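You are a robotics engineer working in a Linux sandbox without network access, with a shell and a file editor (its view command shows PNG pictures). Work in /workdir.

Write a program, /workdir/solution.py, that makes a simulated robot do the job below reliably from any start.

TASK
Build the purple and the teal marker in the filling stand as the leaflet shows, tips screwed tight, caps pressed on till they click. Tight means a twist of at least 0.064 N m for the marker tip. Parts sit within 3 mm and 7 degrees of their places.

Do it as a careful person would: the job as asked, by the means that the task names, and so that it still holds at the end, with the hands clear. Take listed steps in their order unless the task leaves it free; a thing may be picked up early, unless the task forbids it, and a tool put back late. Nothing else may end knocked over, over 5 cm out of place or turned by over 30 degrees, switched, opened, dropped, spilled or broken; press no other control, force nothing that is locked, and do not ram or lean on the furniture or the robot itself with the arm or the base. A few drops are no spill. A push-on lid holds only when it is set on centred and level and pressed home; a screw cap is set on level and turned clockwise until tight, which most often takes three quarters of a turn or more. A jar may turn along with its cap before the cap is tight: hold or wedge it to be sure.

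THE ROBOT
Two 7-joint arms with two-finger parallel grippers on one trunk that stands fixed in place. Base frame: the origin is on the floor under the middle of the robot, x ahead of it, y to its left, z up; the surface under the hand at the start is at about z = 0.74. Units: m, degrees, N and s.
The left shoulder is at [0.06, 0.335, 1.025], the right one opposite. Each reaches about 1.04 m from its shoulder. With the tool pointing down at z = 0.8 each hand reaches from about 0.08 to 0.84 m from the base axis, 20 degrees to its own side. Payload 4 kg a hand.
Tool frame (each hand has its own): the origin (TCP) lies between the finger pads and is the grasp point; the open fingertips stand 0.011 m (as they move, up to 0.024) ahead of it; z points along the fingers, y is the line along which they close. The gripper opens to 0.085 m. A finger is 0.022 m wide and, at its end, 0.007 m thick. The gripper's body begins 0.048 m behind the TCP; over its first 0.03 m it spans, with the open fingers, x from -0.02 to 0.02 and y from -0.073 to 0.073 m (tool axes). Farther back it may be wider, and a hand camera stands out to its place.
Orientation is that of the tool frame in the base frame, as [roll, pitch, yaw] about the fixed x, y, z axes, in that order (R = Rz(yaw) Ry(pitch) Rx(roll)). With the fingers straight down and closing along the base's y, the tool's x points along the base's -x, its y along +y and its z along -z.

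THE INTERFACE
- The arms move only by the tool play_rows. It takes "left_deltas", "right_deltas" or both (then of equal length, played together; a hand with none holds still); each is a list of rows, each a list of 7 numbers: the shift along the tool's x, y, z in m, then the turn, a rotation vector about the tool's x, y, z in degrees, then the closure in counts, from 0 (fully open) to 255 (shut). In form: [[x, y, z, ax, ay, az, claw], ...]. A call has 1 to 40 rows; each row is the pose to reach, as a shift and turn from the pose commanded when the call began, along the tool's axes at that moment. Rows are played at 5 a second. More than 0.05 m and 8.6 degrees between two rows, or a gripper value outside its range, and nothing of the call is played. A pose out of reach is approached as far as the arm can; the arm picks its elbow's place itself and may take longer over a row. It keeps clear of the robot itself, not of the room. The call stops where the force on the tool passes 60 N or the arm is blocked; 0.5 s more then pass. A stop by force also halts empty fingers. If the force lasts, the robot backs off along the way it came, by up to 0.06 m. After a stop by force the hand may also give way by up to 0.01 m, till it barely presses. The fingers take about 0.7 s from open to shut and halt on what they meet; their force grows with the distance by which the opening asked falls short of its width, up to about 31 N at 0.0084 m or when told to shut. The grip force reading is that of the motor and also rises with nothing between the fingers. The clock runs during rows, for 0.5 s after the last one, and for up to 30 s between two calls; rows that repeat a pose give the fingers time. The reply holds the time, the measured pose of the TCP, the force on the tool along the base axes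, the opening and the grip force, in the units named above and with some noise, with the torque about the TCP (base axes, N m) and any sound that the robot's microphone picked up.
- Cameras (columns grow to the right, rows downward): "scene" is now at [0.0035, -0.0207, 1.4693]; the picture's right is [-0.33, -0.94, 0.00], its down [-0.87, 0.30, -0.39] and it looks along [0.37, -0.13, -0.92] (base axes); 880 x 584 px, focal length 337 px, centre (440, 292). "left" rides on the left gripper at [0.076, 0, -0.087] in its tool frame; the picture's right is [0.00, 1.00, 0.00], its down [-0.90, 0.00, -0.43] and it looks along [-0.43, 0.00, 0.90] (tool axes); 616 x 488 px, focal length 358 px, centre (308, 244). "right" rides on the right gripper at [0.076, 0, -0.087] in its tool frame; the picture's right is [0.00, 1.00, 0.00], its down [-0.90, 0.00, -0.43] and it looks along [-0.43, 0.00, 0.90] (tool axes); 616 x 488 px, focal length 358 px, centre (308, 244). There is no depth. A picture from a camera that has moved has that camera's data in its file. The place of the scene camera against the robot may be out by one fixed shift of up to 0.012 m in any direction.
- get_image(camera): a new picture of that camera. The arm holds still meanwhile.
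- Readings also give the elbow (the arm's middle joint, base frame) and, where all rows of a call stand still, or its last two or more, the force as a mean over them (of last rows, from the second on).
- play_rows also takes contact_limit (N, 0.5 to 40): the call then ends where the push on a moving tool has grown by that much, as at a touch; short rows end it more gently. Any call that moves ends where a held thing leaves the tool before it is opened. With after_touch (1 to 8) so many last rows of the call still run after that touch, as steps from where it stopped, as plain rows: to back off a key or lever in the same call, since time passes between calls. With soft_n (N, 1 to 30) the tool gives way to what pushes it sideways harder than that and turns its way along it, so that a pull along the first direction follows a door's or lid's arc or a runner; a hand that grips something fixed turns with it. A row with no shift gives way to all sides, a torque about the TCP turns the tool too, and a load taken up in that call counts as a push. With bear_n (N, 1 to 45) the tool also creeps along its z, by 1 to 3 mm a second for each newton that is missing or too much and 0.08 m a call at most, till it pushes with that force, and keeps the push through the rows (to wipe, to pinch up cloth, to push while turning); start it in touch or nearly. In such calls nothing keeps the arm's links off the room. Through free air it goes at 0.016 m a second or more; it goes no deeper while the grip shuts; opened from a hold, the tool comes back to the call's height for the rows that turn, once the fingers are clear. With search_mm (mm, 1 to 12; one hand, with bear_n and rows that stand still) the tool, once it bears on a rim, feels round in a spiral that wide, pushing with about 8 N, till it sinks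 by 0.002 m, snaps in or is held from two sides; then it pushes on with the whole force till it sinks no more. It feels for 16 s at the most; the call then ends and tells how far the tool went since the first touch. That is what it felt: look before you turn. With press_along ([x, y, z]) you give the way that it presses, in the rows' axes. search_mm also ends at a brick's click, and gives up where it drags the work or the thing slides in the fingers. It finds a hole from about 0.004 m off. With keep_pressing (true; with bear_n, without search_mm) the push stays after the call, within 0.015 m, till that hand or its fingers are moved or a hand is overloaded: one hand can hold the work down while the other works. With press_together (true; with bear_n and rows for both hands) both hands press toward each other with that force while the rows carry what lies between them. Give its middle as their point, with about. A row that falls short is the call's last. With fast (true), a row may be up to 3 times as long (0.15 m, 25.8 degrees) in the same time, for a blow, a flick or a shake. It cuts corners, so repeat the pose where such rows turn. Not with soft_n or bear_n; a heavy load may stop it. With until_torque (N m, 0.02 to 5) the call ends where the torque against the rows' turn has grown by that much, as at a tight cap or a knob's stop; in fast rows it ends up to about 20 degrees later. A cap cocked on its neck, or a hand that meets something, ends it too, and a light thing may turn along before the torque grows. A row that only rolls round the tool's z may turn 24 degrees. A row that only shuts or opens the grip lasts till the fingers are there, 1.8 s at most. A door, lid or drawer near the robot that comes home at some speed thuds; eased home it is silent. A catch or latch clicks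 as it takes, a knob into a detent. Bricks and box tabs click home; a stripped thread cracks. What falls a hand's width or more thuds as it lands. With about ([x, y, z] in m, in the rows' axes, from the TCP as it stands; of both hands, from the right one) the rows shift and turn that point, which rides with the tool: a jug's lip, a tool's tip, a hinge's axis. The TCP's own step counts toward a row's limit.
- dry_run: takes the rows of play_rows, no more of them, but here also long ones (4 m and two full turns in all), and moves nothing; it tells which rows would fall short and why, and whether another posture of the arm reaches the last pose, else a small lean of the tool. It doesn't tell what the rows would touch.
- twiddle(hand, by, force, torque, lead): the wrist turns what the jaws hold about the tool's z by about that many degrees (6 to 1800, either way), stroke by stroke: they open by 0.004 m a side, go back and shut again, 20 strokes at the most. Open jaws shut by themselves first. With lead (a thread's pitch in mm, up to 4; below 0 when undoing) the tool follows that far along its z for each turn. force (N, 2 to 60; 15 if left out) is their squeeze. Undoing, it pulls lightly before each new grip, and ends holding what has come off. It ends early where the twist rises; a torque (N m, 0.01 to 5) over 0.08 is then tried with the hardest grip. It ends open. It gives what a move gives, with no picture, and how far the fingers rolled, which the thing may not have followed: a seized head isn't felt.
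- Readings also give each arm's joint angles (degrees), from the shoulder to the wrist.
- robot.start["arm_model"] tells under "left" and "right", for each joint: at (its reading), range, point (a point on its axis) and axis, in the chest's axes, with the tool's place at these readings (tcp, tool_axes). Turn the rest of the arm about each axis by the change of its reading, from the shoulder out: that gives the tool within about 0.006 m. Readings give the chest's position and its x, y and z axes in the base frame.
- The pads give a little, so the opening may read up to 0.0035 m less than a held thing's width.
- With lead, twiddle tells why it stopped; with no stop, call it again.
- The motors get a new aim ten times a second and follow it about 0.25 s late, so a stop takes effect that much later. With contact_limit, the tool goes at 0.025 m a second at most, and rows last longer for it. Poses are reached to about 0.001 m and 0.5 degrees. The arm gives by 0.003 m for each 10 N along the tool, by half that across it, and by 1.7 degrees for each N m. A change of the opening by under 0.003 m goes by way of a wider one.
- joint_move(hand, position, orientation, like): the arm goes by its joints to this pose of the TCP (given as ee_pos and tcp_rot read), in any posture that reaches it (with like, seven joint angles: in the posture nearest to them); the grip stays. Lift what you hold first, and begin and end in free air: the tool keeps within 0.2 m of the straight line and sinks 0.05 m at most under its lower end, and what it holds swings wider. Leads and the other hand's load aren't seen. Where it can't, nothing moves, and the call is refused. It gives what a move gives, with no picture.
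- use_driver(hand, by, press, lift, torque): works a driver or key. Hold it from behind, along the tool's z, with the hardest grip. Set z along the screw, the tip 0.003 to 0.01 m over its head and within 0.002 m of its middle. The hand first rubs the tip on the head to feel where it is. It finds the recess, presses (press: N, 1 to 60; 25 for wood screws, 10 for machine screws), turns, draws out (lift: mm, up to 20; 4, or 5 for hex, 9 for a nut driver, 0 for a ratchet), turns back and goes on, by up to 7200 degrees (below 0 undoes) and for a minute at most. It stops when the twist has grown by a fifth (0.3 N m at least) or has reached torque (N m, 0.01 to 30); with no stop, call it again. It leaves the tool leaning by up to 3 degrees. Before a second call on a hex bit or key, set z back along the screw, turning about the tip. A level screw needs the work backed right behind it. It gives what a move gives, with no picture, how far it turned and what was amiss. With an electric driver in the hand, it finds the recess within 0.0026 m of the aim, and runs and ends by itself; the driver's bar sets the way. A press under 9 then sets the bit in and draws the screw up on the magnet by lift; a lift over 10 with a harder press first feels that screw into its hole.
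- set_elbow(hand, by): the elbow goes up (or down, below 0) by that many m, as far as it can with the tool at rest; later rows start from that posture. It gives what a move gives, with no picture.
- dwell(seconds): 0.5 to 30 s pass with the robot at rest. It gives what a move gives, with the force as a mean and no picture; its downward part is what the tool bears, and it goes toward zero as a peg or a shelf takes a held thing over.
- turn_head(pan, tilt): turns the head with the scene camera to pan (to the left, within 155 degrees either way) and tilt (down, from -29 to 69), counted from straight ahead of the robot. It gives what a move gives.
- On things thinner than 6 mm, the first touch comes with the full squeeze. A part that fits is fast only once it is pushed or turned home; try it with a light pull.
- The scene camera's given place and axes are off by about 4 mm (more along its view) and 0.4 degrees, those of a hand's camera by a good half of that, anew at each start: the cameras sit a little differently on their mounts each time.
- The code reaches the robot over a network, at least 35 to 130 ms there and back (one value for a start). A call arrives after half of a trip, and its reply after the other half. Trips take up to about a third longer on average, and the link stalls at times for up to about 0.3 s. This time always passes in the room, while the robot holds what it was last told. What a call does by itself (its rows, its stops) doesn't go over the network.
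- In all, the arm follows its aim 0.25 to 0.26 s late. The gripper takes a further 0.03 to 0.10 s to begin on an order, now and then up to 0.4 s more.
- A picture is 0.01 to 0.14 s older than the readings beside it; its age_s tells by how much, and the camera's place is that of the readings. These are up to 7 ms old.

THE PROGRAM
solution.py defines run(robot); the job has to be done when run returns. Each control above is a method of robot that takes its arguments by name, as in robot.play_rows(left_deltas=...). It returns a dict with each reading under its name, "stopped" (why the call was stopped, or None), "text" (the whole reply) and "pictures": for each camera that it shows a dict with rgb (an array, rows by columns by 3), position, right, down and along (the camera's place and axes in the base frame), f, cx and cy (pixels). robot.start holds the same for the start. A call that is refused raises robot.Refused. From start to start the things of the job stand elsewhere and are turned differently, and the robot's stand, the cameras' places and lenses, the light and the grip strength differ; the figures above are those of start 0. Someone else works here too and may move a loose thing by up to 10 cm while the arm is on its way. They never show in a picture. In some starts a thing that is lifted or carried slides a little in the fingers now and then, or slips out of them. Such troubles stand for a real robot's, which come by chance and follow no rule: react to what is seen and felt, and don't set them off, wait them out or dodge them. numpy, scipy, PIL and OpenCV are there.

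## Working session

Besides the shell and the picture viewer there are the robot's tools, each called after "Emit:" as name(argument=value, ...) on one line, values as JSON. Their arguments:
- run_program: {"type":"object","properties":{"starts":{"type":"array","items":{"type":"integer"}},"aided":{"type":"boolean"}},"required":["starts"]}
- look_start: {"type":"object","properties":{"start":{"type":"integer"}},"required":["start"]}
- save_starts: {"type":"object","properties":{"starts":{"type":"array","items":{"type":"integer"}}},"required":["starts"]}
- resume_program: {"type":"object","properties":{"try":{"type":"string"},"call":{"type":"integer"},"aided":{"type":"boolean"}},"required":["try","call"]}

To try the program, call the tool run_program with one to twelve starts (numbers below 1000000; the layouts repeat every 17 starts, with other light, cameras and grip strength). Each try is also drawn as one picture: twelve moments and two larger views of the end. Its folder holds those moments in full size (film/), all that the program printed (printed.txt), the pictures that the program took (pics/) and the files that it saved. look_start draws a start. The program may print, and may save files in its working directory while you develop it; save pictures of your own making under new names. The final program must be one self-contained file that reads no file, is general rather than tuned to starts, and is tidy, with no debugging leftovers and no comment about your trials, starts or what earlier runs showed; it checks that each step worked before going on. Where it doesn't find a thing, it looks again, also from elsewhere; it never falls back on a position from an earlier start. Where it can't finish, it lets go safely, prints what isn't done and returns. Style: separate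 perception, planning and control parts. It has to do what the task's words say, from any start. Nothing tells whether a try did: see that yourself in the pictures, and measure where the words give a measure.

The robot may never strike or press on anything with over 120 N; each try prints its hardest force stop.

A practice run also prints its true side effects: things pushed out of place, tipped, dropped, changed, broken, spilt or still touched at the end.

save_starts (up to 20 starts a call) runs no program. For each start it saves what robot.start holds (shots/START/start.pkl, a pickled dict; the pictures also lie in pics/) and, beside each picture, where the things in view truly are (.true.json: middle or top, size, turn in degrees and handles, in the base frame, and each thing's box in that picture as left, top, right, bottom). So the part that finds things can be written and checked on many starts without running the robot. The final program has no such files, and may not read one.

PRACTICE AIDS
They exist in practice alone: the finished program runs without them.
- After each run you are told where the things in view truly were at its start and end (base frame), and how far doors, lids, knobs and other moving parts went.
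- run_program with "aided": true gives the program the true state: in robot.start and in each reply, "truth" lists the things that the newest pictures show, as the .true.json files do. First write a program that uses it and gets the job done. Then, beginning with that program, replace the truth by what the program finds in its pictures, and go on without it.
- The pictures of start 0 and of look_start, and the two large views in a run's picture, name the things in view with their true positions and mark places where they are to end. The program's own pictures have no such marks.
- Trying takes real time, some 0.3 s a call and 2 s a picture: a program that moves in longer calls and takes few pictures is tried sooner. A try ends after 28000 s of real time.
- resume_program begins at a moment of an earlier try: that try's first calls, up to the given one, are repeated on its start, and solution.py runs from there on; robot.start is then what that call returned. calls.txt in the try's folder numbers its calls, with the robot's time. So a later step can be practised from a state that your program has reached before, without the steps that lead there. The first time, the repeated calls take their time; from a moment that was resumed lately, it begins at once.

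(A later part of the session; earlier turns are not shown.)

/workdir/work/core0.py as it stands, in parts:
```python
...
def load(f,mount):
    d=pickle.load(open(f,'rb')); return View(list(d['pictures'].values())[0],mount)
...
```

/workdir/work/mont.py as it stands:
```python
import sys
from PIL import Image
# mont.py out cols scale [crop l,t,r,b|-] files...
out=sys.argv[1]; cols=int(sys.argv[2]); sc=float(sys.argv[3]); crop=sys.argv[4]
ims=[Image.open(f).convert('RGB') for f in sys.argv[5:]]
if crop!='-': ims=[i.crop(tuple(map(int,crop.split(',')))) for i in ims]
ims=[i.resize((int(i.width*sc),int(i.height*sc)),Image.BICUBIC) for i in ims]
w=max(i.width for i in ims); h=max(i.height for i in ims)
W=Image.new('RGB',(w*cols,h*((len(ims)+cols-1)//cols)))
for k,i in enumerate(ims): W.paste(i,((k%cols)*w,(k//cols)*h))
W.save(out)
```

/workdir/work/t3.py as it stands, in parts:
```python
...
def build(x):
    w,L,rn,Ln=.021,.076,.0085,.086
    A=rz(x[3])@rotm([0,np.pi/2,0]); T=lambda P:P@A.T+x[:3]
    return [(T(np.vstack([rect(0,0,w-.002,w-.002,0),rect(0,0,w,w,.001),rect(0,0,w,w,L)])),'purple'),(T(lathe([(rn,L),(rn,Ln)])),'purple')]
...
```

View /workdir/work/a.png

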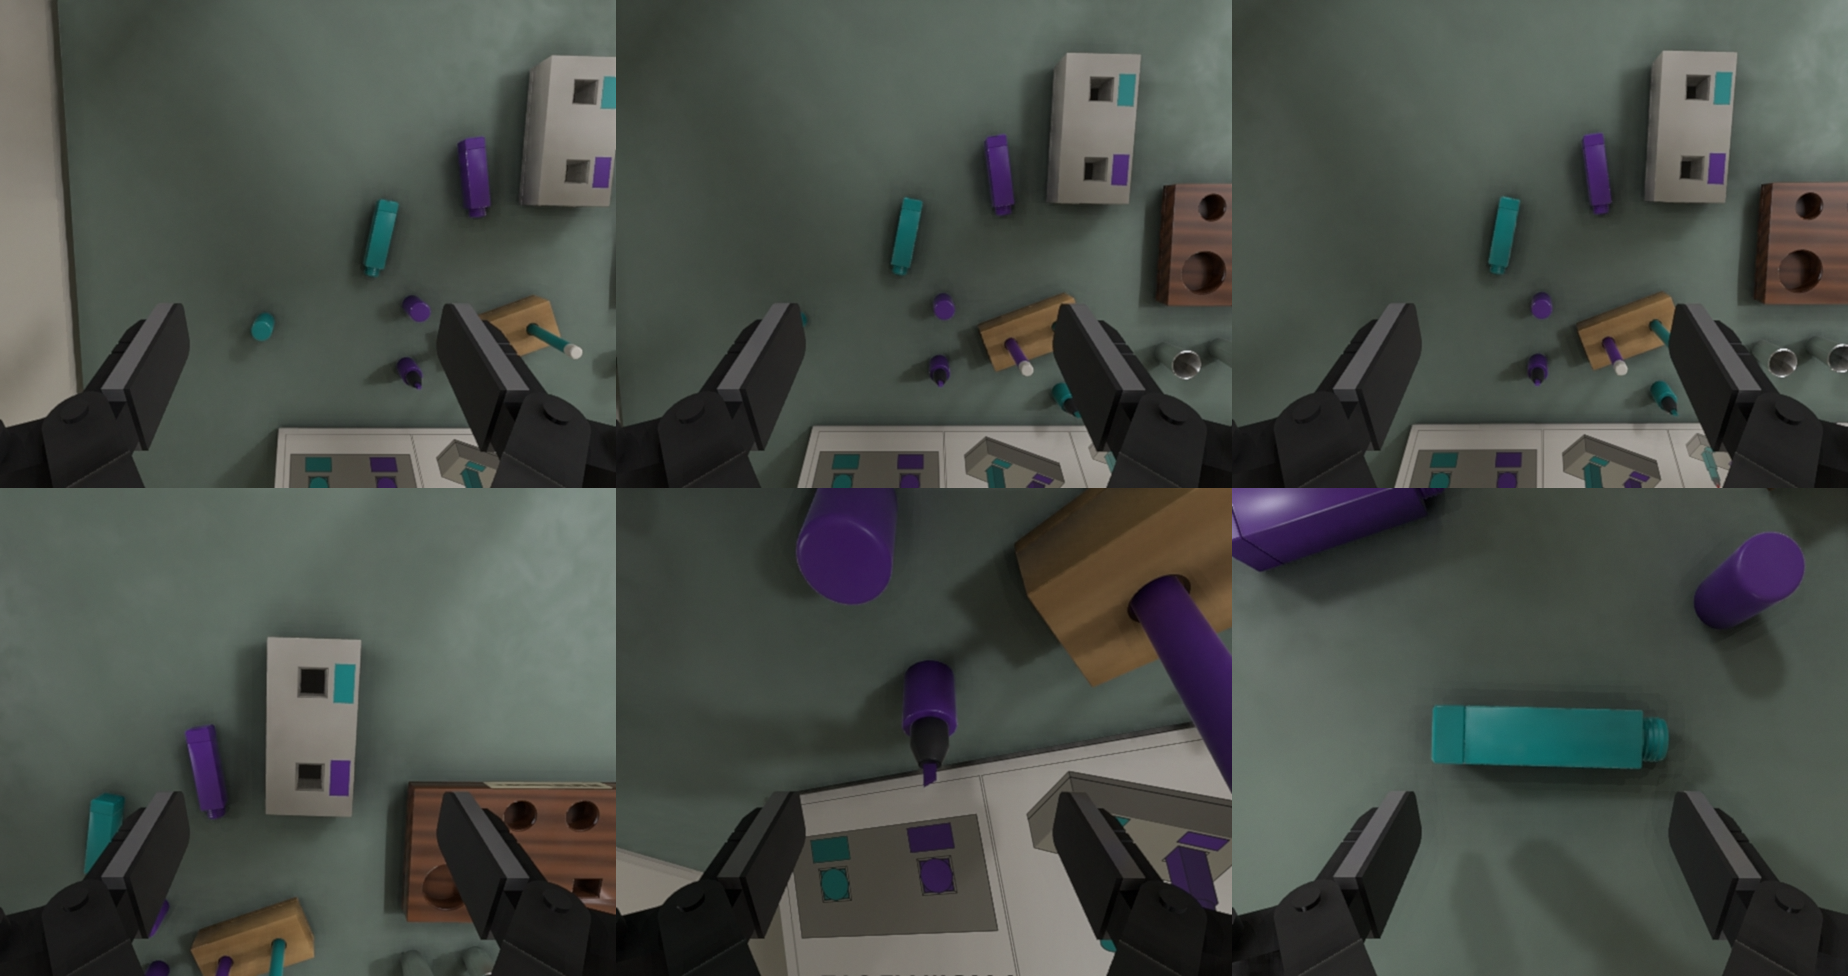

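```bash
cd /workdir; python3 - <<'E'
import json,pickle,numpy as np
for k in range(17):
    seen={}
    for c in ('scene','left','right'):
        d=json.load(open(f'shots/{k}/pics/000_{c}.true.json'))
        d=d if isinstance(d,list) else d['things']
        for t in d: seen[(t['name'],tuple(t['centre']))]=t
    s=pickle.load(open(f'shots/{k}/start.pkl','rb'))
    print(k,'L',s['left_ee_pos'],'R',s['right_ee_pos'],s['chest position'],s['head pan, tilt'])
    for n in ('filling stand','cartridge block','marker barrel','ink cartridge','marker tip','marker cap'):
        print('   ',n,[(t['centre'][0],t['centre'][1],t['yaw']) for t in seen.values() if t['name']==n])
    print('    other',[(t['name'][:14],t['centre'][0],t['centre'][1]) for t in seen.values() if not t['name'].startswith(('marker','ink','cartridge','filling')) and t['centre'][1]<0.3])
E
```

```text
0 L [0.5158, 0.1707, 1.0273] R [0.512, -0.1826, 1.0436] [0.0001, 0.0001, 1.0247] [-19.2, 67.2]
    filling stand [(0.428, 0.077, 178.0)]
    cartridge block [(0.65, 0.02, -69.0)]
    marker barrel [(0.472, -0.019, -82.0), (0.54, -0.123, -102.0)]
    ink cartridge [(0.66, -0.006, -69.0), (0.64, 0.047, -69.0)]
    marker tip [(0.696, -0.086, -105.0), (0.731, 0.063, 117.0)]
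    marker cap [(0.619, -0.081, -79.0), (0.641, -0.256, 163.0)]
    other [('communion boar', 0.55, 0.295), ('communion cup', 0.68, 0.185), ('communion cup', 0.675, 0.25)]
1 L [0.4805, 0.2538, 1.0147] R [0.4441, -0.1195, 1.0933] [-0.0001, 0.0001, 1.0249] [-6.6, 55.8]
    filling stand [(0.456, 0.106, 5.0)]
    cartridge block []
    marker barrel [(0.52, -0.045, -107.0), (0.558, -0.172, -127.0)]
    ink cartridge [(0.652, 0.016, -94.0), (0.656, 0.072, -94.0)]
    marker tip [(0.509, 0.013, 67.0), (0.379, -0.078, 112.0)]
    marker cap [(0.692, -0.092, 74.0), (0.738, -0.05, 130.0)]
    other [('communion boar', 0.55, 0.295), ('communion cup', 0.675, 0.25), ('communion cup', 0.68, 0.185)]
2 L [0.4355, 0.1476, 1.0832] R [0.4839, -0.2474, 1.009] [-0.0, 0.0001, 1.0248] [-10.2, 56.1]
    filling stand [(0.504, 0.04, -6.0)]
    cartridge block [(0.68, 0.088, -88.0)]
    marker barrel [(0.526, -0.044, -81.0), (0.46, -0.121, -82.0)]
    ink cartridge [(0.681, 0.06, -88.0), (0.679, 0.116, -88.0)]
    marker tip [(0.656, -0.111, -176.0), (0.571, -0.143, -4.0)]
    marker cap [(0.639, -0.239, -171.0), (0.647, -0.042, -36.0)]
    other [('communion boar', 0.55, 0.295), ('communion cup', 0.68, 0.185), ('communion cup', 0.675, 0.25)]
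3 L [0.5012, 0.2101, 1.0409] R [0.4182, -0.1919, 1.0748] [0.0001, -0.0001, 1.0247] [-3.6, 52.1]
    filling stand [(0.516, 0.06, -58.0)]
    cartridge block [(0.676, 0.08, -69.0)]
    marker barrel [(0.635, -0.074, -83.0), (0.609, -0.159, -123.0)]
    ink cartridge [(0.686, 0.054, -69.0), (0.666, 0.106, -69.0)]
    marker tip [(0.449, -0.096, -88.0), (0.56, -0.067, 158.0)]
    marker cap [(0.765, -0.093, 100.0), (0.659, -0.251, 55.0)]
    other [('communion boar', 0.6, 0.295), ('communion cup', 0.725, 0.25), ('communion cup', 0.73, 0.185)]
4 L [0.413, 0.2022, 1.0972] R [0.432, -0.1577, 1.0869] [-0.0001, 0.0001, 1.0248] [-4.5, 55.4]
    filling stand [(0.51, 0.057, -102.0)]
    cartridge block [(0.635, -0.024, -93.0)]
    marker barrel [(0.467, -0.067, -92.0), (0.557, -0.121, -109.0)]
    ink cartridge [(0.634, -0.051, -93.0), (0.637, 0.004, -93.0)]
    marker tip [(0.674, -0.218, -133.0), (0.546, -0.181, 73.0)]
    marker cap [(0.365, -0.103, -14.0), (0.714, -0.061, 129.0)]
    other [('communion boar', 0.55, 0.295), ('communion cup', 0.675, 0.25), ('communion cup', 0.68, 0.185)]
5 L [0.4195, 0.1884, 1.0695] R [0.4329, -0.1549, 1.0621] [-0.0, 0.0001, 1.0249] [-6.2, 53.2]
    filling stand [(0.53, 0.051, 102.0)]
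    cartridge block [(0.636, 0.002, -89.0)]
    marker barrel [(0.532, -0.06, -94.0), (0.637, -0.147, -83.0)]
    ink cartridge [(0.637, -0.026, -89.0), (0.636, 0.03, -89.0)]
    marker tip [(0.678, 0.135, -54.0), (0.502, -0.123, -35.0)]
    marker cap [(0.709, -0.007, 38.0), (0.496, -0.176, 10.0)]
    other [('communion boar', 0.55, 0.295), ('communion cup', 0.68, 0.185), ('communion cup', 0.675, 0.25)]
6 L [0.5012, 0.2101, 1.0116] R [0.4353, -0.1486, 1.054] [-0.0, 0.0001, 1.0247] [-25.4, 49.8]
    filling stand [(0.511, 0.05, 1.0)]
    cartridge block [(0.683, 0.086, -79.0)]
    marker barrel [(0.586, -0.081, -95.0), (0.552, -0.028, -90.0)]
    ink cartridge [(0.688, 0.059, -79.0), (0.678, 0.114, -79.0)]
    marker tip [(0.69, -0.031, -174.0), (0.784, -0.04, 2.0)]
    marker cap [(0.561, -0.125, -9.0), (0.637, -0.186, -40.0)]
    other [('communion boar', 0.6, 0.295), ('communion cup', 0.725, 0.25), ('communion cup', 0.73, 0.185)]
7 L [0.4751, 0.2642, 1.0843] R [0.4345, -0.1502, 1.0525] [-0.0, -0.0002, 1.0247] [-6.9, 54.8]
    filling stand [(0.567, 0.068, -94.0)]
    cartridge block []
    marker barrel [(0.442, 0.0, -56.0), (0.502, -0.156, -106.0)]
    ink cartridge [(0.667, -0.007, -97.0), (0.674, 0.049, -97.0)]
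    marker tip [(0.592, -0.196, -39.0), (0.587, -0.069, -84.0)]
    marker cap [(0.47, 0.102, 18.0), (0.413, -0.131, -24.0)]
    other [('communion boar', 0.55, 0.295), ('communion cup', 0.675, 0.25), ('communion cup', 0.68, 0.185)]
8 L [0.4286, 0.1659, 1.059] R [0.4935, -0.2278, 1.0584] [0.0001, -0.0001, 1.0249] [-4.0, 54.3]
    filling stand [(0.469, 0.019, -9.0)]
    cartridge block [(0.679, 0.04, -88.0)]
    marker barrel [(0.569, -0.089, -86.0), (0.439, -0.147, -81.0)]
    ink cartridge [(0.68, 0.012, -88.0), (0.678, 0.068, -88.0)]
    marker tip [(0.587, -0.171, 103.0), (0.614, 0.131, -111.0)]
    marker cap [(0.552, -0.225, -16.0), (0.608, 0.032, -27.0)]
    other [('communion boar', 0.55, 0.295), ('communion cup', 0.68, 0.185), ('communion cup', 0.675, 0.25)]
9 L [0.4941, 0.2264, 1.0562] R [0.431, -0.1603, 1.0666] [-0.0, 0.0002, 1.0248] [-5.4, 56.5]
    filling stand [(0.44, 0.089, -17.0)]
    cartridge block [(0.579, 0.033, -82.0)]
    marker barrel [(0.475, -0.012, -101.0), (0.508, -0.123, -90.0)]
    ink cartridge [(0.583, 0.005, -82.0), (0.575, 0.06, -82.0)]
    marker tip [(0.573, -0.185, 163.0), (0.645, 0.026, 81.0)]
    marker cap [(0.699, -0.162, 175.0), (0.617, -0.094, 5.0)]
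    other [('communion boar', 0.55, 0.295), ('communion cup', 0.675, 0.25), ('communion cup', 0.68, 0.185)]
10 L [0.5091, 0.1897, 1.0343] R [0.4871, -0.2415, 1.0516] [0.0001, 0.0001, 1.0246] [3.0, 56.8]
    filling stand [(0.492, 0.05, -22.0)]
    cartridge block [(0.675, 0.092, -119.0)]
    marker barrel [(0.51, -0.049, -83.0), (0.64, -0.141, -66.0)]
    ink cartridge [(0.661, 0.067, -119.0), (0.688, 0.116, -119.0)]
    marker tip [(0.554, -0.112, 46.0), (0.662, -0.062, -129.0)]
    marker cap [(0.305, -0.037, -105.0), (0.731, -0.167, 119.0)]
    other [('communion boar', 0.55, 0.295), ('communion cup', 0.68, 0.185), ('communion cup', 0.675, 0.25)]
11 L [0.4247, 0.1759, 1.0666] R [0.442, -0.1265, 1.0971] [0.0, -0.0, 1.0249] [-8.4, 53.8]
    filling stand [(0.5, 0.058, -55.0)]
    cartridge block [(0.665, 0.092, -74.0)]
    marker barrel [(0.705, -0.063, -95.0), (0.656, -0.015, -90.0)]
    ink cartridge [(0.672, 0.065, -74.0), (0.657, 0.119, -74.0)]
    marker tip [(0.589, -0.081, 102.0), (0.685, -0.297, 135.0)]
    marker cap [(0.67, -0.236, -98.0), (0.784, 0.103, 48.0)]
    other [('communion boar', 0.6, 0.295), ('communion cup', 0.73, 0.185), ('communion cup', 0.725, 0.25)]
12 L [0.4115, 0.2051, 1.0965] R [0.4343, -0.1515, 1.0752] [0.0, -0.0001, 1.0248] [-4.0, 53.4]
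    filling stand [(0.506, 0.093, 4.0)]
    cartridge block [(0.64, 0.025, -80.0)]
    marker barrel [(0.468, 0.004, -62.0), (0.696, -0.082, -90.0)]
    ink cartridge [(0.645, -0.003, -80.0), (0.635, 0.052, -80.0)]
    marker tip [(0.62, -0.18, 45.0), (0.732, 0.087, -71.0)]
    marker cap [(0.706, 0.036, 35.0), (0.672, -0.176, 21.0)]
    other [('communion boar', 0.6, 0.295)]
13 L [0.5131, 0.1795, 1.0472] R [0.4575, -0.2933, 1.0248] [-0.0001, -0.0002, 1.0247] [-4.3, 51.1]
    filling stand [(0.633, -0.271, 139.0)]
    cartridge block [(0.652, 0.096, -91.0)]
    marker barrel [(0.676, -0.009, -99.0), (0.614, -0.157, -97.0)]
    ink cartridge [(0.652, 0.068, -91.0), (0.652, 0.124, -91.0)]
    marker tip [(0.546, 0.044, 95.0), (0.64, -0.076, -60.0)]
    marker cap [(0.546, -0.019, 3.0), (0.587, 0.013, 98.0)]
    other [('communion boar', 0.6, 0.295), ('communion cup', 0.73, 0.185), ('communion cup', 0.725, 0.25)]
14 L [0.5121, 0.1815, 1.0207] R [0.4301, -0.1625, 1.091] [-0.0, -0.0, 1.0247] [-9.8, 56.6]
    filling stand [(0.487, 0.048, -24.0)]
    cartridge block [(0.683, 0.078, -94.0)]
    marker barrel [(0.496, -0.075, -63.0), (0.464, -0.136, -83.0)]
    ink cartridge [(0.682, 0.05, -94.0), (0.685, 0.106, -94.0)]
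    marker tip [(0.693, -0.096, -179.0), (0.616, 0.098, 25.0)]
    marker cap [(0.608, 0.012, 176.0), (0.631, -0.214, 148.0)]
    other [('communion boar', 0.55, 0.295), ('communion cup', 0.68, 0.185), ('communion cup', 0.675, 0.25)]
15 L [0.5067, 0.1959, 0.9952] R [0.406, -0.2161, 1.0973] [-0.0001, 0.0001, 1.025] [1.6, 55.8]
    filling stand [(0.435, 0.052, -91.0)]
    cartridge block [(0.605, 0.06, -99.0)]
    marker barrel [(0.512, -0.082, -95.0), (0.632, -0.06, -81.0)]
    ink cartridge [(0.6, 0.032, -99.0), (0.609, 0.087, -99.0)]
    marker tip [(0.642, -0.145, -174.0), (0.508, -0.14, -148.0)]
    marker cap [(0.63, -0.189, 23.0), (0.55, -0.198, -81.0)]
    other [('communion boar', 0.55, 0.295), ('communion cup', 0.68, 0.185), ('communion cup', 0.675, 0.25)]
16 L [0.4853, 0.2447, 1.0541] R [0.4959, -0.2233, 1.06] [-0.0001, -0.0, 1.0247] [-0.1, 64.7]
    filling stand [(0.527, 0.06, -177.0)]
    cartridge block []
    marker barrel [(0.507, -0.071, -96.0), (0.401, -0.044, -109.0)]
    ink cartridge [(0.673, -0.06, -97.0), (0.68, -0.005, -97.0)]
    marker tip [(0.667, -0.163, -92.0), (0.617, -0.052, 91.0)]
    marker cap [(0.557, 0.133, -91.0), (0.722, -0.146, 91.0)]
    other [('communion boar', 0.55, 0.295), ('communion cup', 0.675, 0.25), ('communion cup', 0.68, 0.185)]
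```

```bash
cd /workdir; python3 work/mont.py work/a.png 4 0.9 150,0,650,340 $(for k in 0 1 2 3 4 5 6 7 8 9 10 11 12 13 14 15 16; do echo shots/$k/pics/000_scene.png; done)
```

```text
(no output)
```

View /workdir/work/a.png

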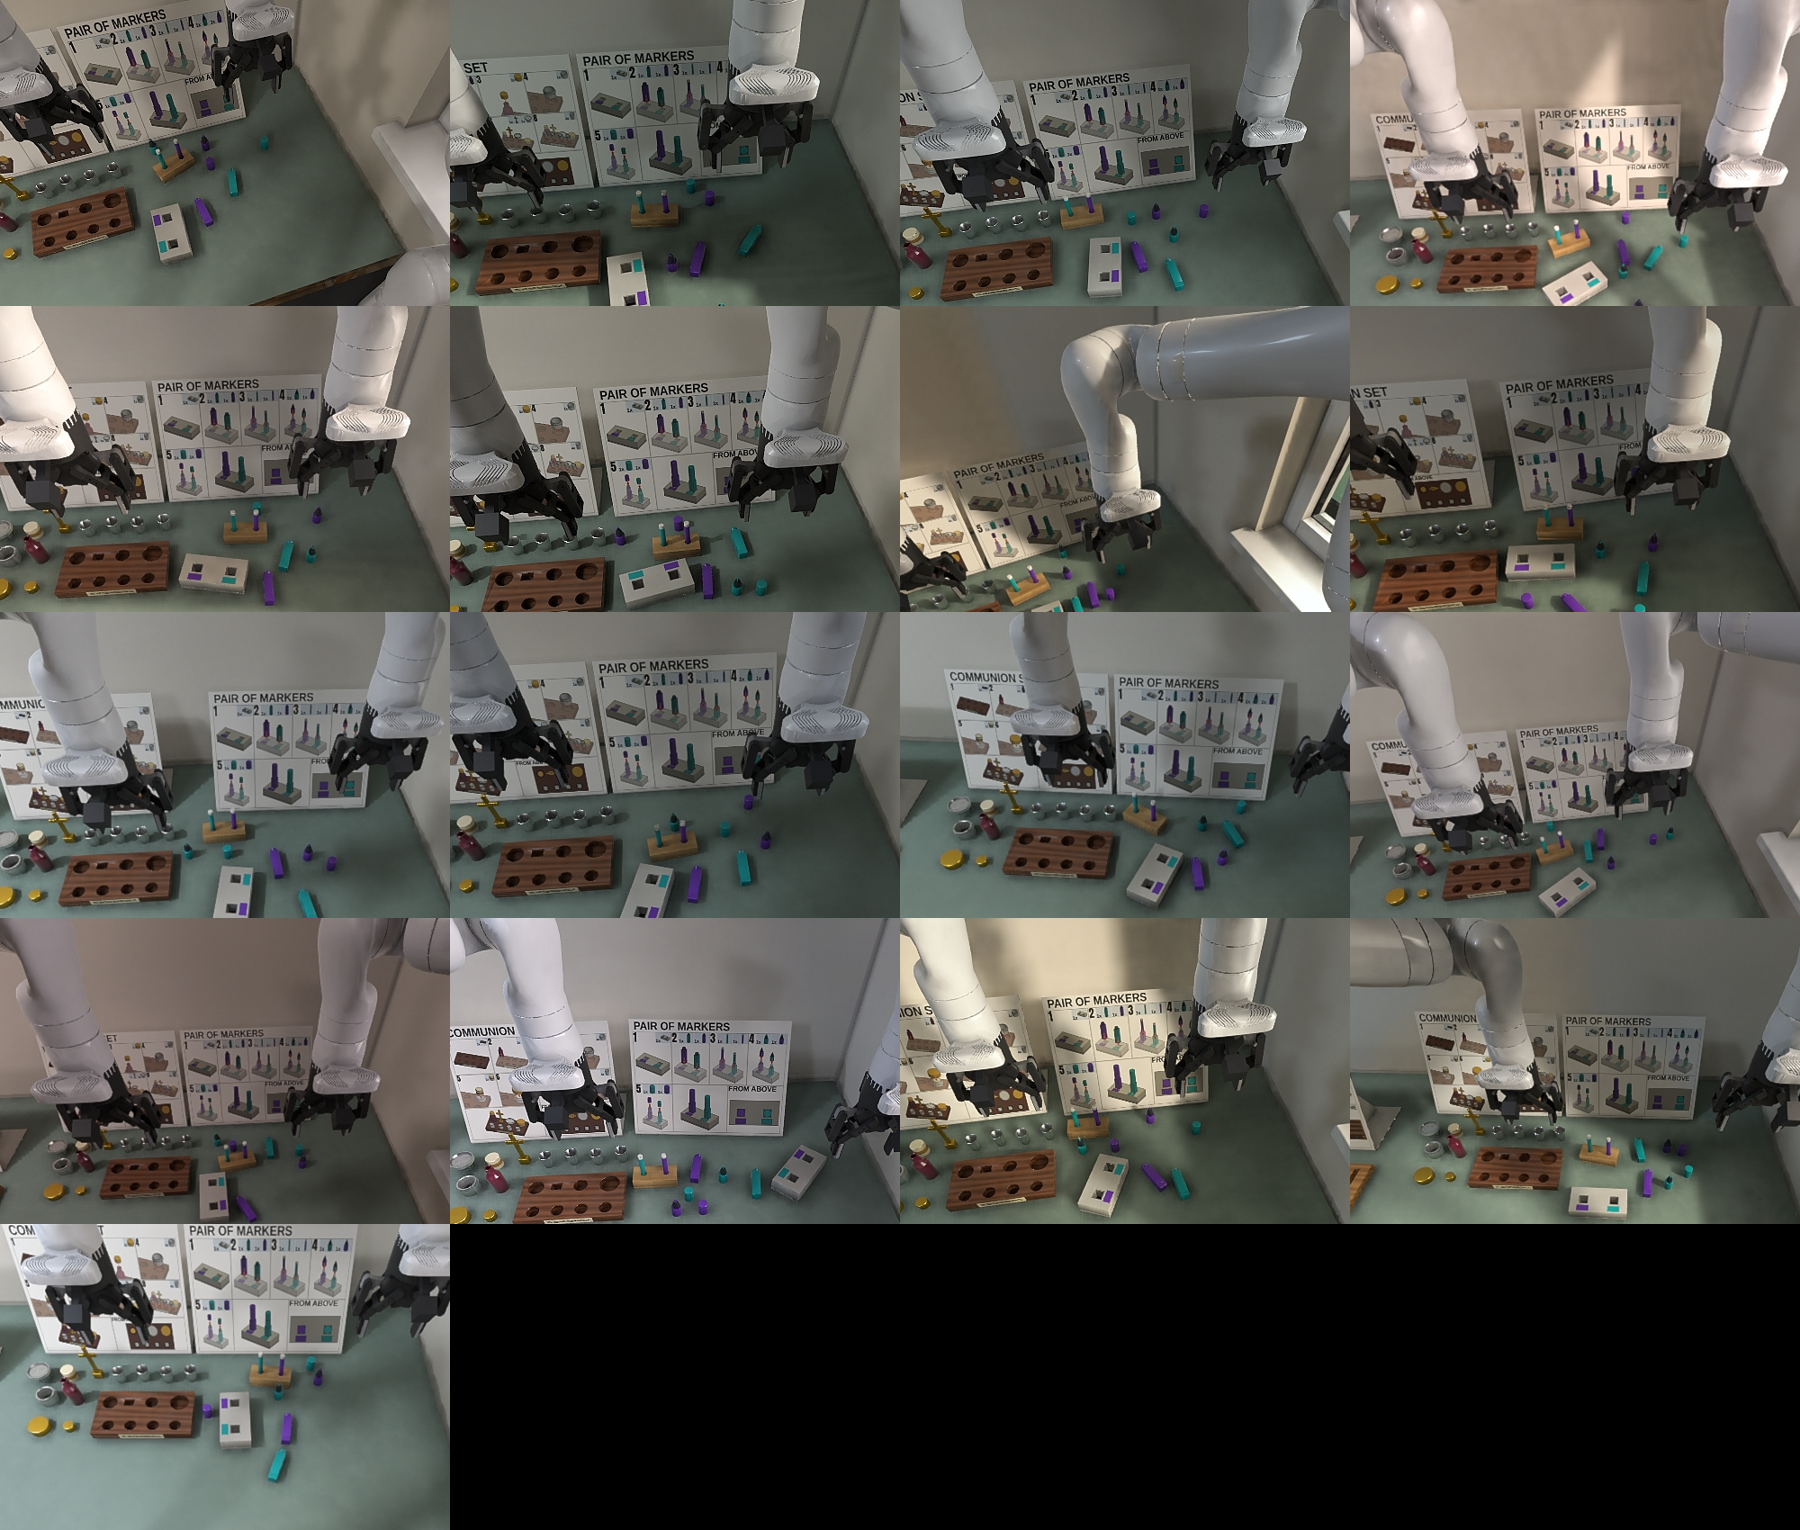

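```bash
cd /workdir; ls runs/004_start0 runs/004_start0/pics | head -70; head -20 runs/004_start0/calls.txt | cut -c1-200; cat > work/t4.py <<'E'
import pickle,re,numpy as np,glob
from scipy.spatial.transform import Rotation as Rot
np.set_printoptions(precision=2,suppress=True,linewidth=170)
s=pickle.load(open('shots/0/start.pkl','rb'))
def fk(side,q):
    m=s['arm_model'][side]; T=np.eye(4); pts=[];ax=[]
    for a,p,u,v in zip(m['at'],m['point'],m['axis'],q):
        p=np.array(p);u=np.array(u);u=u/np.linalg.norm(u); pts.append(T[:3,:3]@p+T[:3,3]); ax.append(T[:3,:3]@u)
        R=Rot.from_rotvec(u*np.radians(v-a)).as_matrix(); M=np.eye(4);M[:3,:3]=R;M[:3,3]=p-R@p; T=T@M
    o=np.array([0,0,1.0247])
    return T[:3,:3]@m['tcp']+T[:3,3]+o, T[:3,:3]@np.array(m['tool_axes']).T, np.array(pts)+o
def un(v): return v/np.linalg.norm(v)
def ang(a,b,n): return np.degrees(np.arctan2(np.cross(a,b)@n,a@b))
def model(side,p,R,sw):
    sg=1 if side=='left' else -1
    S=np.array([.06,sg*.335,1.025]); z=R[:,2]; W=p-.31*z; d=np.linalg.norm(W-S); u=(W-S)/d
    a=(.4208**2-.3143**2+d*d)/(2*d); r=np.sqrt(max(.4208**2-a*a,1e-6))
    up=un(np.array([0,0,1.])-u*u[2]); out=sg*np.cross(up,u)
    E=S+a*u+r*(up*np.cos(sw)+out*np.sin(sw)); f=un(W-E); w=un(np.cross(f,z)); e=un(np.cross(E-S,f))
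    return d,E,ang(e,w,f),np.degrees(np.arccos(f@z)),ang(w,-R[:,1],-z),(S+a*u,up,out)
for f in sorted(glob.glob('runs/00[2-5]*/printed.txt')):
  for l in open(f):
    m=re.match(r'move (\w+).* J \[([^]]*)\]',l)
    if not m: continue
    side=m[1]; q=np.array(eval(m[2])); p,R,pts=fk(side,q)
    d,E,j5,j6,j7,(C,up,out)=model(side,p,R,0.3)
    sw=np.degrees(np.arctan2((pts[3]-C)@out,(pts[3]-C)@up))
    print(f[5:8],side[0],p,R[:,2],'d %.2f sw %4.0f'%(d,sw),pts[3],q[4:].round(),np.array([j5,j6,j7]).round())
E
python3 work/t4.py | awk 'NR%2==0' | head -70
```

```text
runs/004_start0:
after.pkl
after.png
at.pkl
at.png
cafter.pkl
cafter.png
calls.txt
cgripped.pkl
cgripped.png
cin.pkl
cin.png
clifted.pkl
clifted.png
cover.pkl
cover.png
cpre.pkl
cpre.png
film
film.png
gripped.pkl
gripped.png
in.pkl
in.png
lifted.pkl
lifted.png
over.pkl
over.png
pics
pre.pkl
pre.png
printed.txt
solution.py
top.pkl
top.png

runs/004_start0/pics:
000_left.json
000_left.png
000_right.json
000_right.png
000_scene.json
000_scene.png
008_right.json
008_right.png
010_right.json
010_right.png
013_right.json
013_right.png
015_right.json
015_right.png
021_right.json
021_right.png
026_right.json
026_right.png
029_right.json
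029_right.png
033_right.json
033_right.png
040_right.json
040_right.png
043_right.json
043_right.png
046_right.json
046_right.png
052_right.json
052_right.png
055_right.json
055_right.png
059_right.json
1 2.5 s play_rows
2 4.9 s play_rows
3 5.6 s play_rows
4 6.4 s play_rows
5 7.2 s play_rows
6 8.6 s play_rows
7 8.6 s get_image
8 10.2 s play_rows
9 10.2 s get_image
10 11.6 s play_rows
11 11.7 s get_image
12 13.3 s play_rows
13 13.3 s get_image
14 16.6 s play_rows
15 17.7 s play_rows
16 18.7 s play_rows
17 19.6 s play_rows
18 19.7 s get_image
19 21.1 s play_rows
20 23.4 s play_rows
002 r [ 0.5  -0.1   0.95] [-0. -0. -1.] d 0.55 sw   28 [ 0.31 -0.33  1.36] [ 26.  70. 131.] [-17.  68. 138.]
002 r [0.46 0.08 0.83] [-0.19  0.   -0.98] d 0.62 sw   35 [ 0.39 -0.19  1.25] [ 26.  74. 120.] [-10.  71. 130.]
002 r [ 0.5 -0.1  0.9] [-0. -0. -1.] d 0.53 sw   27 [ 0.33 -0.32  1.35] [ 28.  63. 129.] [-19.  60. 136.]
002 r [ 0.54 -0.11  0.8 ] [ 0.  0. -1.] d 0.53 sw  100 [ 0.47 -0.41  1.04] [ 90. 102. 176.] [ -22.   50. -150.]
002 r [ 0.54 -0.11  0.8 ] [ 0.  0. -1.] d 0.54 sw  102 [ 0.47 -0.41  1.03] [ 91. 104. 176.] [ -22.   50. -150.]
002 r [ 0.65 -0.09  0.83] [ 0.33  0.01 -0.95] d 0.55 sw   80 [ 0.46 -0.39  1.13] [ 95.  82. 104.] [-41.  41. 124.]
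002 r [0.64 0.02 0.85] [ 0.33  0.   -0.94] d 0.60 sw   78 [ 0.46 -0.29  1.14] [ 92.  85. 103.] [-38.  51. 120.]
002 r [ 0.67 -0.09  0.83] [-0.25  0.   -0.97] d 0.74 sw   96 [ 0.46 -0.2   1.08] [ 78. 110. 157.] [-12. 111. 159.]
002 l [0.45 0.15 0.98] [-0.  0. -1.] d 0.50 sw   31 [0.27 0.39 1.39] [ 28.  71. 129.] [  16.   67. -139.]
003 l [0.4  0.4  1.05] [ 0. -0. -1.] d 0.48 sw    4 [0.1  0.36 1.44] [  2.  75. 159.] [  13.   76. -146.]
003 r [0.41 0.08 0.87] [ 0.07  0.01 -1.  ] d 0.55 sw   26 [ 0.31 -0.19  1.33] [ 32.  59. 105.] [-24.  57. 111.]
003 r [0.44 0.09 0.92] [ 0.05  0.09 -1.  ] d 0.58 sw    6 [ 0.25 -0.16  1.36] [ 4. 59.  9.] [-18.  61.  -2.]
003 r [0.45 0.08 0.97] [ 0.18  0.   -0.98] d 0.58 sw  -10 [ 0.18 -0.13  1.37] [ -3.  64. -45.] [-26.  68. -67.]
003 r [0.45 0.08 0.87] [-0.08 -0.   -1.  ] d 0.60 sw   -7 [ 0.26 -0.1   1.32] [-12.  67. -38.] [-14.  68. -56.]
003 r [ 0.53 -0.15  0.78] [ 0.07  0.42 -0.9 ] d 0.45 sw   20 [ 0.36 -0.4   1.31] [-12.  24.  85.] [17. 25. 88.]
003 r [ 0.53 -0.12  0.81] [ 0.33 -0.06 -0.94] d 0.44 sw    5 [ 0.29 -0.21  1.36] [ 43.  25. 101.] [-61.  36.  85.]
003 r [ 0.55 -0.1   0.92] [-0. -0. -1.] d 0.58 sw   21 [ 0.33 -0.29  1.34] [ 21.  68. 130.] [-18.  68. 131.]
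003 r [ 0.68 -0.08  0.82] [ 0.46 -0.17 -0.87] d 0.57 sw    5 [ 0.35 -0.18  1.29] [45. 39. 96.] [-60.  47.  87.]
003 r [ 0.7  -0.09  0.81] [ 0.16 -0.19 -0.97] d 0.67 sw   11 [ 0.4  -0.19  1.22] [25. 67. 93.] [-34.  70.  89.]
003 r [ 0.62 -0.08  0.8 ] [ 0.27 -0.32 -0.91] d 0.59 sw    4 [ 0.34 -0.14  1.27] [33. 56. 74.] [-48.  63.  65.]
003 r [ 0.64 -0.08  0.8 ] [-0.09 -0.   -1.  ] d 0.66 sw   29 [ 0.43 -0.26  1.21] [ 26.  75. 145.] [-15.  74. 149.]
003 r [ 0.63 -0.01  0.86] [ 0.56  0.1  -0.82] d 0.51 sw    3 [ 0.29 -0.18  1.34] [ 54.  20. 107.] [-73.  32.  94.]
003 r [0.65 0.   0.87] [ 0.29 -0.16 -0.94] d 0.65 sw    9 [ 0.35 -0.15  1.27] [ 28.  64. 100.] [-38.  67.  95.]
003 r [ 0.55 -0.2   1.05] [-0.34  0.   -0.94] d 0.69 sw   25 [ 0.36 -0.32  1.32] [ 13. 113. 156.] [ -8. 112. 159.]
003 r [ 0.55 -0.08  1.05] [-0.33  0.   -0.94] d 0.71 sw   17 [ 0.38 -0.23  1.28] [  3. 117. 150.] [ -5. 118. 148.]
004 l [0.4  0.4  1.05] [-0. -0. -1.] d 0.48 sw    4 [0.1  0.36 1.44] [  3.  75. 159.] [  13.   76. -146.]
004 r [ 0.49 -0.02  0.87] [-0.57 -0.08 -0.82] d 0.70 sw   41 [ 0.44 -0.21  1.17] [ 19. 110. 144.] [ -1. 109. 151.]
004 r [ 0.49 -0.02  0.87] [-0.57 -0.08 -0.82] d 0.70 sw   41 [ 0.44 -0.21  1.17] [ 19. 110. 144.] [ -1. 109. 151.]
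004 r [ 0.49 -0.02  0.77] [-0.57 -0.08 -0.82] d 0.69 sw   40 [ 0.45 -0.2   1.11] [ 21. 101. 146.] [ -2. 100. 153.]
004 r [ 0.49 -0.02  0.89] [-0.57 -0.08 -0.82] d 0.70 sw   41 [ 0.43 -0.2   1.17] [ 18. 112. 144.] [ -1. 112. 151.]
004 r [0.45 0.08 0.85] [ 0.82 -0.03 -0.58] d 0.44 sw   -8 [ 0.12 -0.02  1.31] [84. 43. 31.] [-95.  67.  31.]
004 r [0.45 0.08 0.85] [ 0.82 -0.02 -0.57] d 0.44 sw   -8 [ 0.12 -0.02  1.31] [85. 43. 30.] [-95.  68.  31.]
004 r [0.45 0.08 0.81] [ 0.82 -0.02 -0.57] d 0.44 sw   -9 [0.12 0.   1.28] [89. 42. 23.] [-98.  67.  26.]
004 r [0.4  0.08 0.86] [ 0.82 -0.02 -0.57] d 0.43 sw   -6 [ 0.09 -0.04  1.33] [80. 48. 31.] [-90.  70.  29.]
004 r [0.47 0.08 0.87] [-0.  0. -1.] d 0.60 sw   29 [ 0.35 -0.19  1.3 ] [ 30.  67. 115.] [-18.  65. 122.]
004 r [ 0.66 -0.01  0.91] [-0.  0. -1.] d 0.71 sw   34 [ 0.41 -0.21  1.22] [ 31.  89. 142.] [-16.  88. 146.]
004 r [ 0.66 -0.01  0.86] [ 0.  0. -1.] d 0.70 sw   34 [ 0.42 -0.21  1.2 ] [ 31.  84. 141.] [-17.  82. 146.]
004 r [ 0.66 -0.01  0.83] [-0. -0. -1.] d 0.69 sw   33 [ 0.43 -0.21  1.19] [ 32.  80. 140.] [-17.  79. 144.]
004 r [ 0.66 -0.    0.97] [-0. -0. -1.] d 0.73 sw   38 [ 0.41 -0.17  1.2 ] [ 30. 105. 148.] [-17. 106. 150.]
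004 r [0.47 0.08 0.93] [-0.  0. -1.] d 0.62 sw   29 [ 0.33 -0.2   1.32] [ 28.  75. 117.] [-17.  73. 123.]
004 r [0.47 0.08 0.93] [-0.  0. -1.] d 0.62 sw   29 [ 0.33 -0.2   1.31] [ 28.  75. 117.] [-17.  73. 123.]
004 r [0.47 0.08 0.87] [-0. -0. -1.] d 0.60 sw   29 [ 0.35 -0.19  1.3 ] [ 30.  67. 115.] [-18.  65. 122.]
004 r [0.47 0.08 0.91] [-0. -0. -1.] d 0.61 sw   29 [ 0.34 -0.19  1.31] [ 28.  72. 116.] [-17.  70. 123.]
005 r [0.47 0.08 0.93] [-0. -0. -1.] d 0.62 sw   29 [ 0.33 -0.2   1.31] [ 28.  75. 117.] [-17.  73. 123.]
005 r [0.47 0.08 0.93] [-0. -0. -1.] d 0.62 sw   29 [ 0.33 -0.2   1.31] [ 28.  75. 117.] [-17.  73. 123.]
005 r [0.47 0.08 0.93] [-0. -0. -1.] d 0.62 sw   29 [ 0.33 -0.2   1.31] [ 28.  75. 117.] [-17.  73. 123.]
005 r [0.47 0.08 0.93] [-0. -0. -1.] d 0.62 sw   29 [ 0.33 -0.2   1.31] [ 28.  75. 117.] [-17.  73. 123.]
005 r [0.47 0.08 0.93] [-0. -0. -1.] d 0.62 sw   29 [ 0.33 -0.2   1.31] [ 28.  75. 117.] [-17.  73. 123.]
005 r [0.47 0.08 0.92] [-0. -0. -1.] d 0.61 sw   29 [ 0.33 -0.2   1.31] [ 28.  74. 117.] [-17.  72. 123.]
005 r [0.47 0.08 0.92] [-0. -0. -1.] d 0.61 sw   29 [ 0.34 -0.2   1.31] [ 28.  74. 117.] [-17.  72. 123.]
005 r [0.47 0.08 0.92] [-0.  0. -1.] d 0.61 sw   29 [ 0.34 -0.2   1.31] [ 28.  74. 117.] [-17.  72. 123.]
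005 r [0.47 0.08 0.92] [-0. -0. -1.] d 0.62 sw   29 [ 0.33 -0.2   1.31] [ 28.  74. 117.] [-17.  72. 123.]
005 r [0.47 0.08 0.92] [-0.  0. -1.] d 0.62 sw   29 [ 0.34 -0.2   1.31] [ 28.  75. 117.] [-17.  73. 123.]
005 r [0.47 0.08 0.92] [-0. -0. -1.] d 0.62 sw   29 [ 0.34 -0.2   1.31] [ 28.  75. 117.] [-17.  73. 123.]
005 r [0.47 0.08 0.92] [-0.  0. -1.] d 0.62 sw   29 [ 0.33 -0.2   1.31] [ 28.  74. 117.] [-17.  72. 123.]
005 r [ 0.69 -0.09  0.82] [-0. -0. -1.] d 0.69 sw   33 [ 0.44 -0.26  1.19] [ 32.  78. 146.] [-18.  76. 151.]
005 r [ 0.7  -0.09  0.77] [ 0.  0. -1.] d 0.69 sw   33 [ 0.45 -0.26  1.17] [ 33.  73. 146.] [-18.  71. 152.]
005 r [ 0.7  -0.09  0.77] [-0.  0. -1.] d 0.68 sw   33 [ 0.45 -0.26  1.17] [ 33.  73. 146.] [-18.  71. 151.]
005 r [0.47 0.07 0.91] [ 0. -0. -1.] d 0.61 sw   29 [ 0.34 -0.2   1.31] [ 28.  72. 116.] [-17.  70. 123.]
005 r [0.47 0.08 0.88] [-0.  0. -1.] d 0.60 sw   29 [ 0.35 -0.19  1.3 ] [ 29.  69. 116.] [-18.  67. 122.]
005 r [0.47 0.08 0.86] [-0. -0. -1.] d 0.60 sw   29 [ 0.35 -0.19  1.29] [ 30.  67. 115.] [-19.  64. 122.]
```

```bash
cd /workdir
cat > src/10_geometry.py <<'E'
"""Builds the purple and the teal marker in the filling stand.

The file has five parts: geometry, models of the things and of the hand, perception (what is
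where), planning (how to take, carry and set it), and control (the arms and the job itself).
Poses are 4 x 4 matrices in the base frame; lengths are in metres and angles in degrees.
"""
import itertools
from dataclasses import dataclass, replace

import cv2
import numpy as np
from scipy.optimize import least_squares
from scipy.spatial.transform import Rotation

# ======================================================================================
# Geometry
# ======================================================================================

UP = np.array([0.0, 0.0, 1.0])
POINTING_DOWN = np.diag([-1.0, 1.0, -1.0, 1.0])


def unit(vector):
    return vector / max(np.linalg.norm(vector), 1e-12)


def wrap(angle):
    return (angle + 180.0) % 360.0 - 180.0


def angle_about(axis, first, second):
    """The angle from one vector to another, about an axis square to both."""
    return np.degrees(np.arctan2(np.cross(first, second) @ axis, first @ second))


def shift(x=0.0, y=0.0, z=0.0):
    pose = np.eye(4)
    pose[:3, 3] = x, y, z
    return pose


def turn(x=0.0, y=0.0, z=0.0):
    """The turn by a rotation vector."""
    pose = np.eye(4)
    pose[:3, :3] = cv2.Rodrigues(np.radians([x, y, z]))[0]
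    return pose


def swing(start, end):
    """The shortest turn that takes one unit vector to another."""
    axis = np.cross(start, end)
    return turn(*unit(axis) * np.degrees(np.arctan2(np.linalg.norm(axis), start @ end)))


def inverse(pose):
    result = np.eye(4)
    result[:3, :3] = pose[:3, :3].T
    result[:3, 3] = -pose[:3, 3] @ pose[:3, :3]
    return result


def transform(pose, points):
    return np.asarray(points) @ pose[:3, :3].T + pose[:3, 3]


def placed(pose, position):
    """The same orientation at another position."""
    result = pose.copy()
    result[:3, 3] = position
    return result


def raised(pose, height):
    return shift(z=height) @ pose


def turn_vector(pose):
    return Rotation.from_matrix(pose[:3, :3]).as_rotvec(degrees=True)


def gap(first, second):
    """The distance and the angle between two poses."""
    step = inverse(first) @ second
    return np.linalg.norm(step[:3, 3]), np.linalg.norm(turn_vector(step))


def blend(first, second, share):
    step = inverse(first) @ second
    return first @ shift(*step[:3, 3] * share) @ turn(*turn_vector(step) * share)


def tilt(pose):
    """The angle between the z axis of a pose and straight up."""
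    return np.degrees(np.arccos(np.clip(pose[2, 2], -1.0, 1.0)))


def heading(vector):
    return np.degrees(np.arctan2(vector[1], vector[0]))


def box(xs, ys, zs):
    return np.array(list(itertools.product(xs, ys, zs)), float)


def lathe(*profile, sides=32):
    """The corners of a body of revolution about z, from (radius, height) pairs."""
    angles = np.arange(sides) * 2 * np.pi / sides
    return np.array([[r * np.cos(a), r * np.sin(a), z] for r, z in profile for a in angles])


def lattice(xs, ys, zs, spacing):
    """Points that fill a box."""
    ticks = [np.linspace(a, b, int(np.ceil(abs(b - a) / spacing)) + 1) for a, b in (xs, ys, zs)]
    return np.stack(np.meshgrid(*ticks), -1).reshape(-1, 3)
E
python3 work/mont.py work/a.png 3 1 - runs/004_start0/gripped.png runs/004_start0/over.png runs/004_start0/clifted.png runs/004_start0/cafter.png runs/005_start0/tover.png runs/010_start0/over.png
```

```text
(no output)
```

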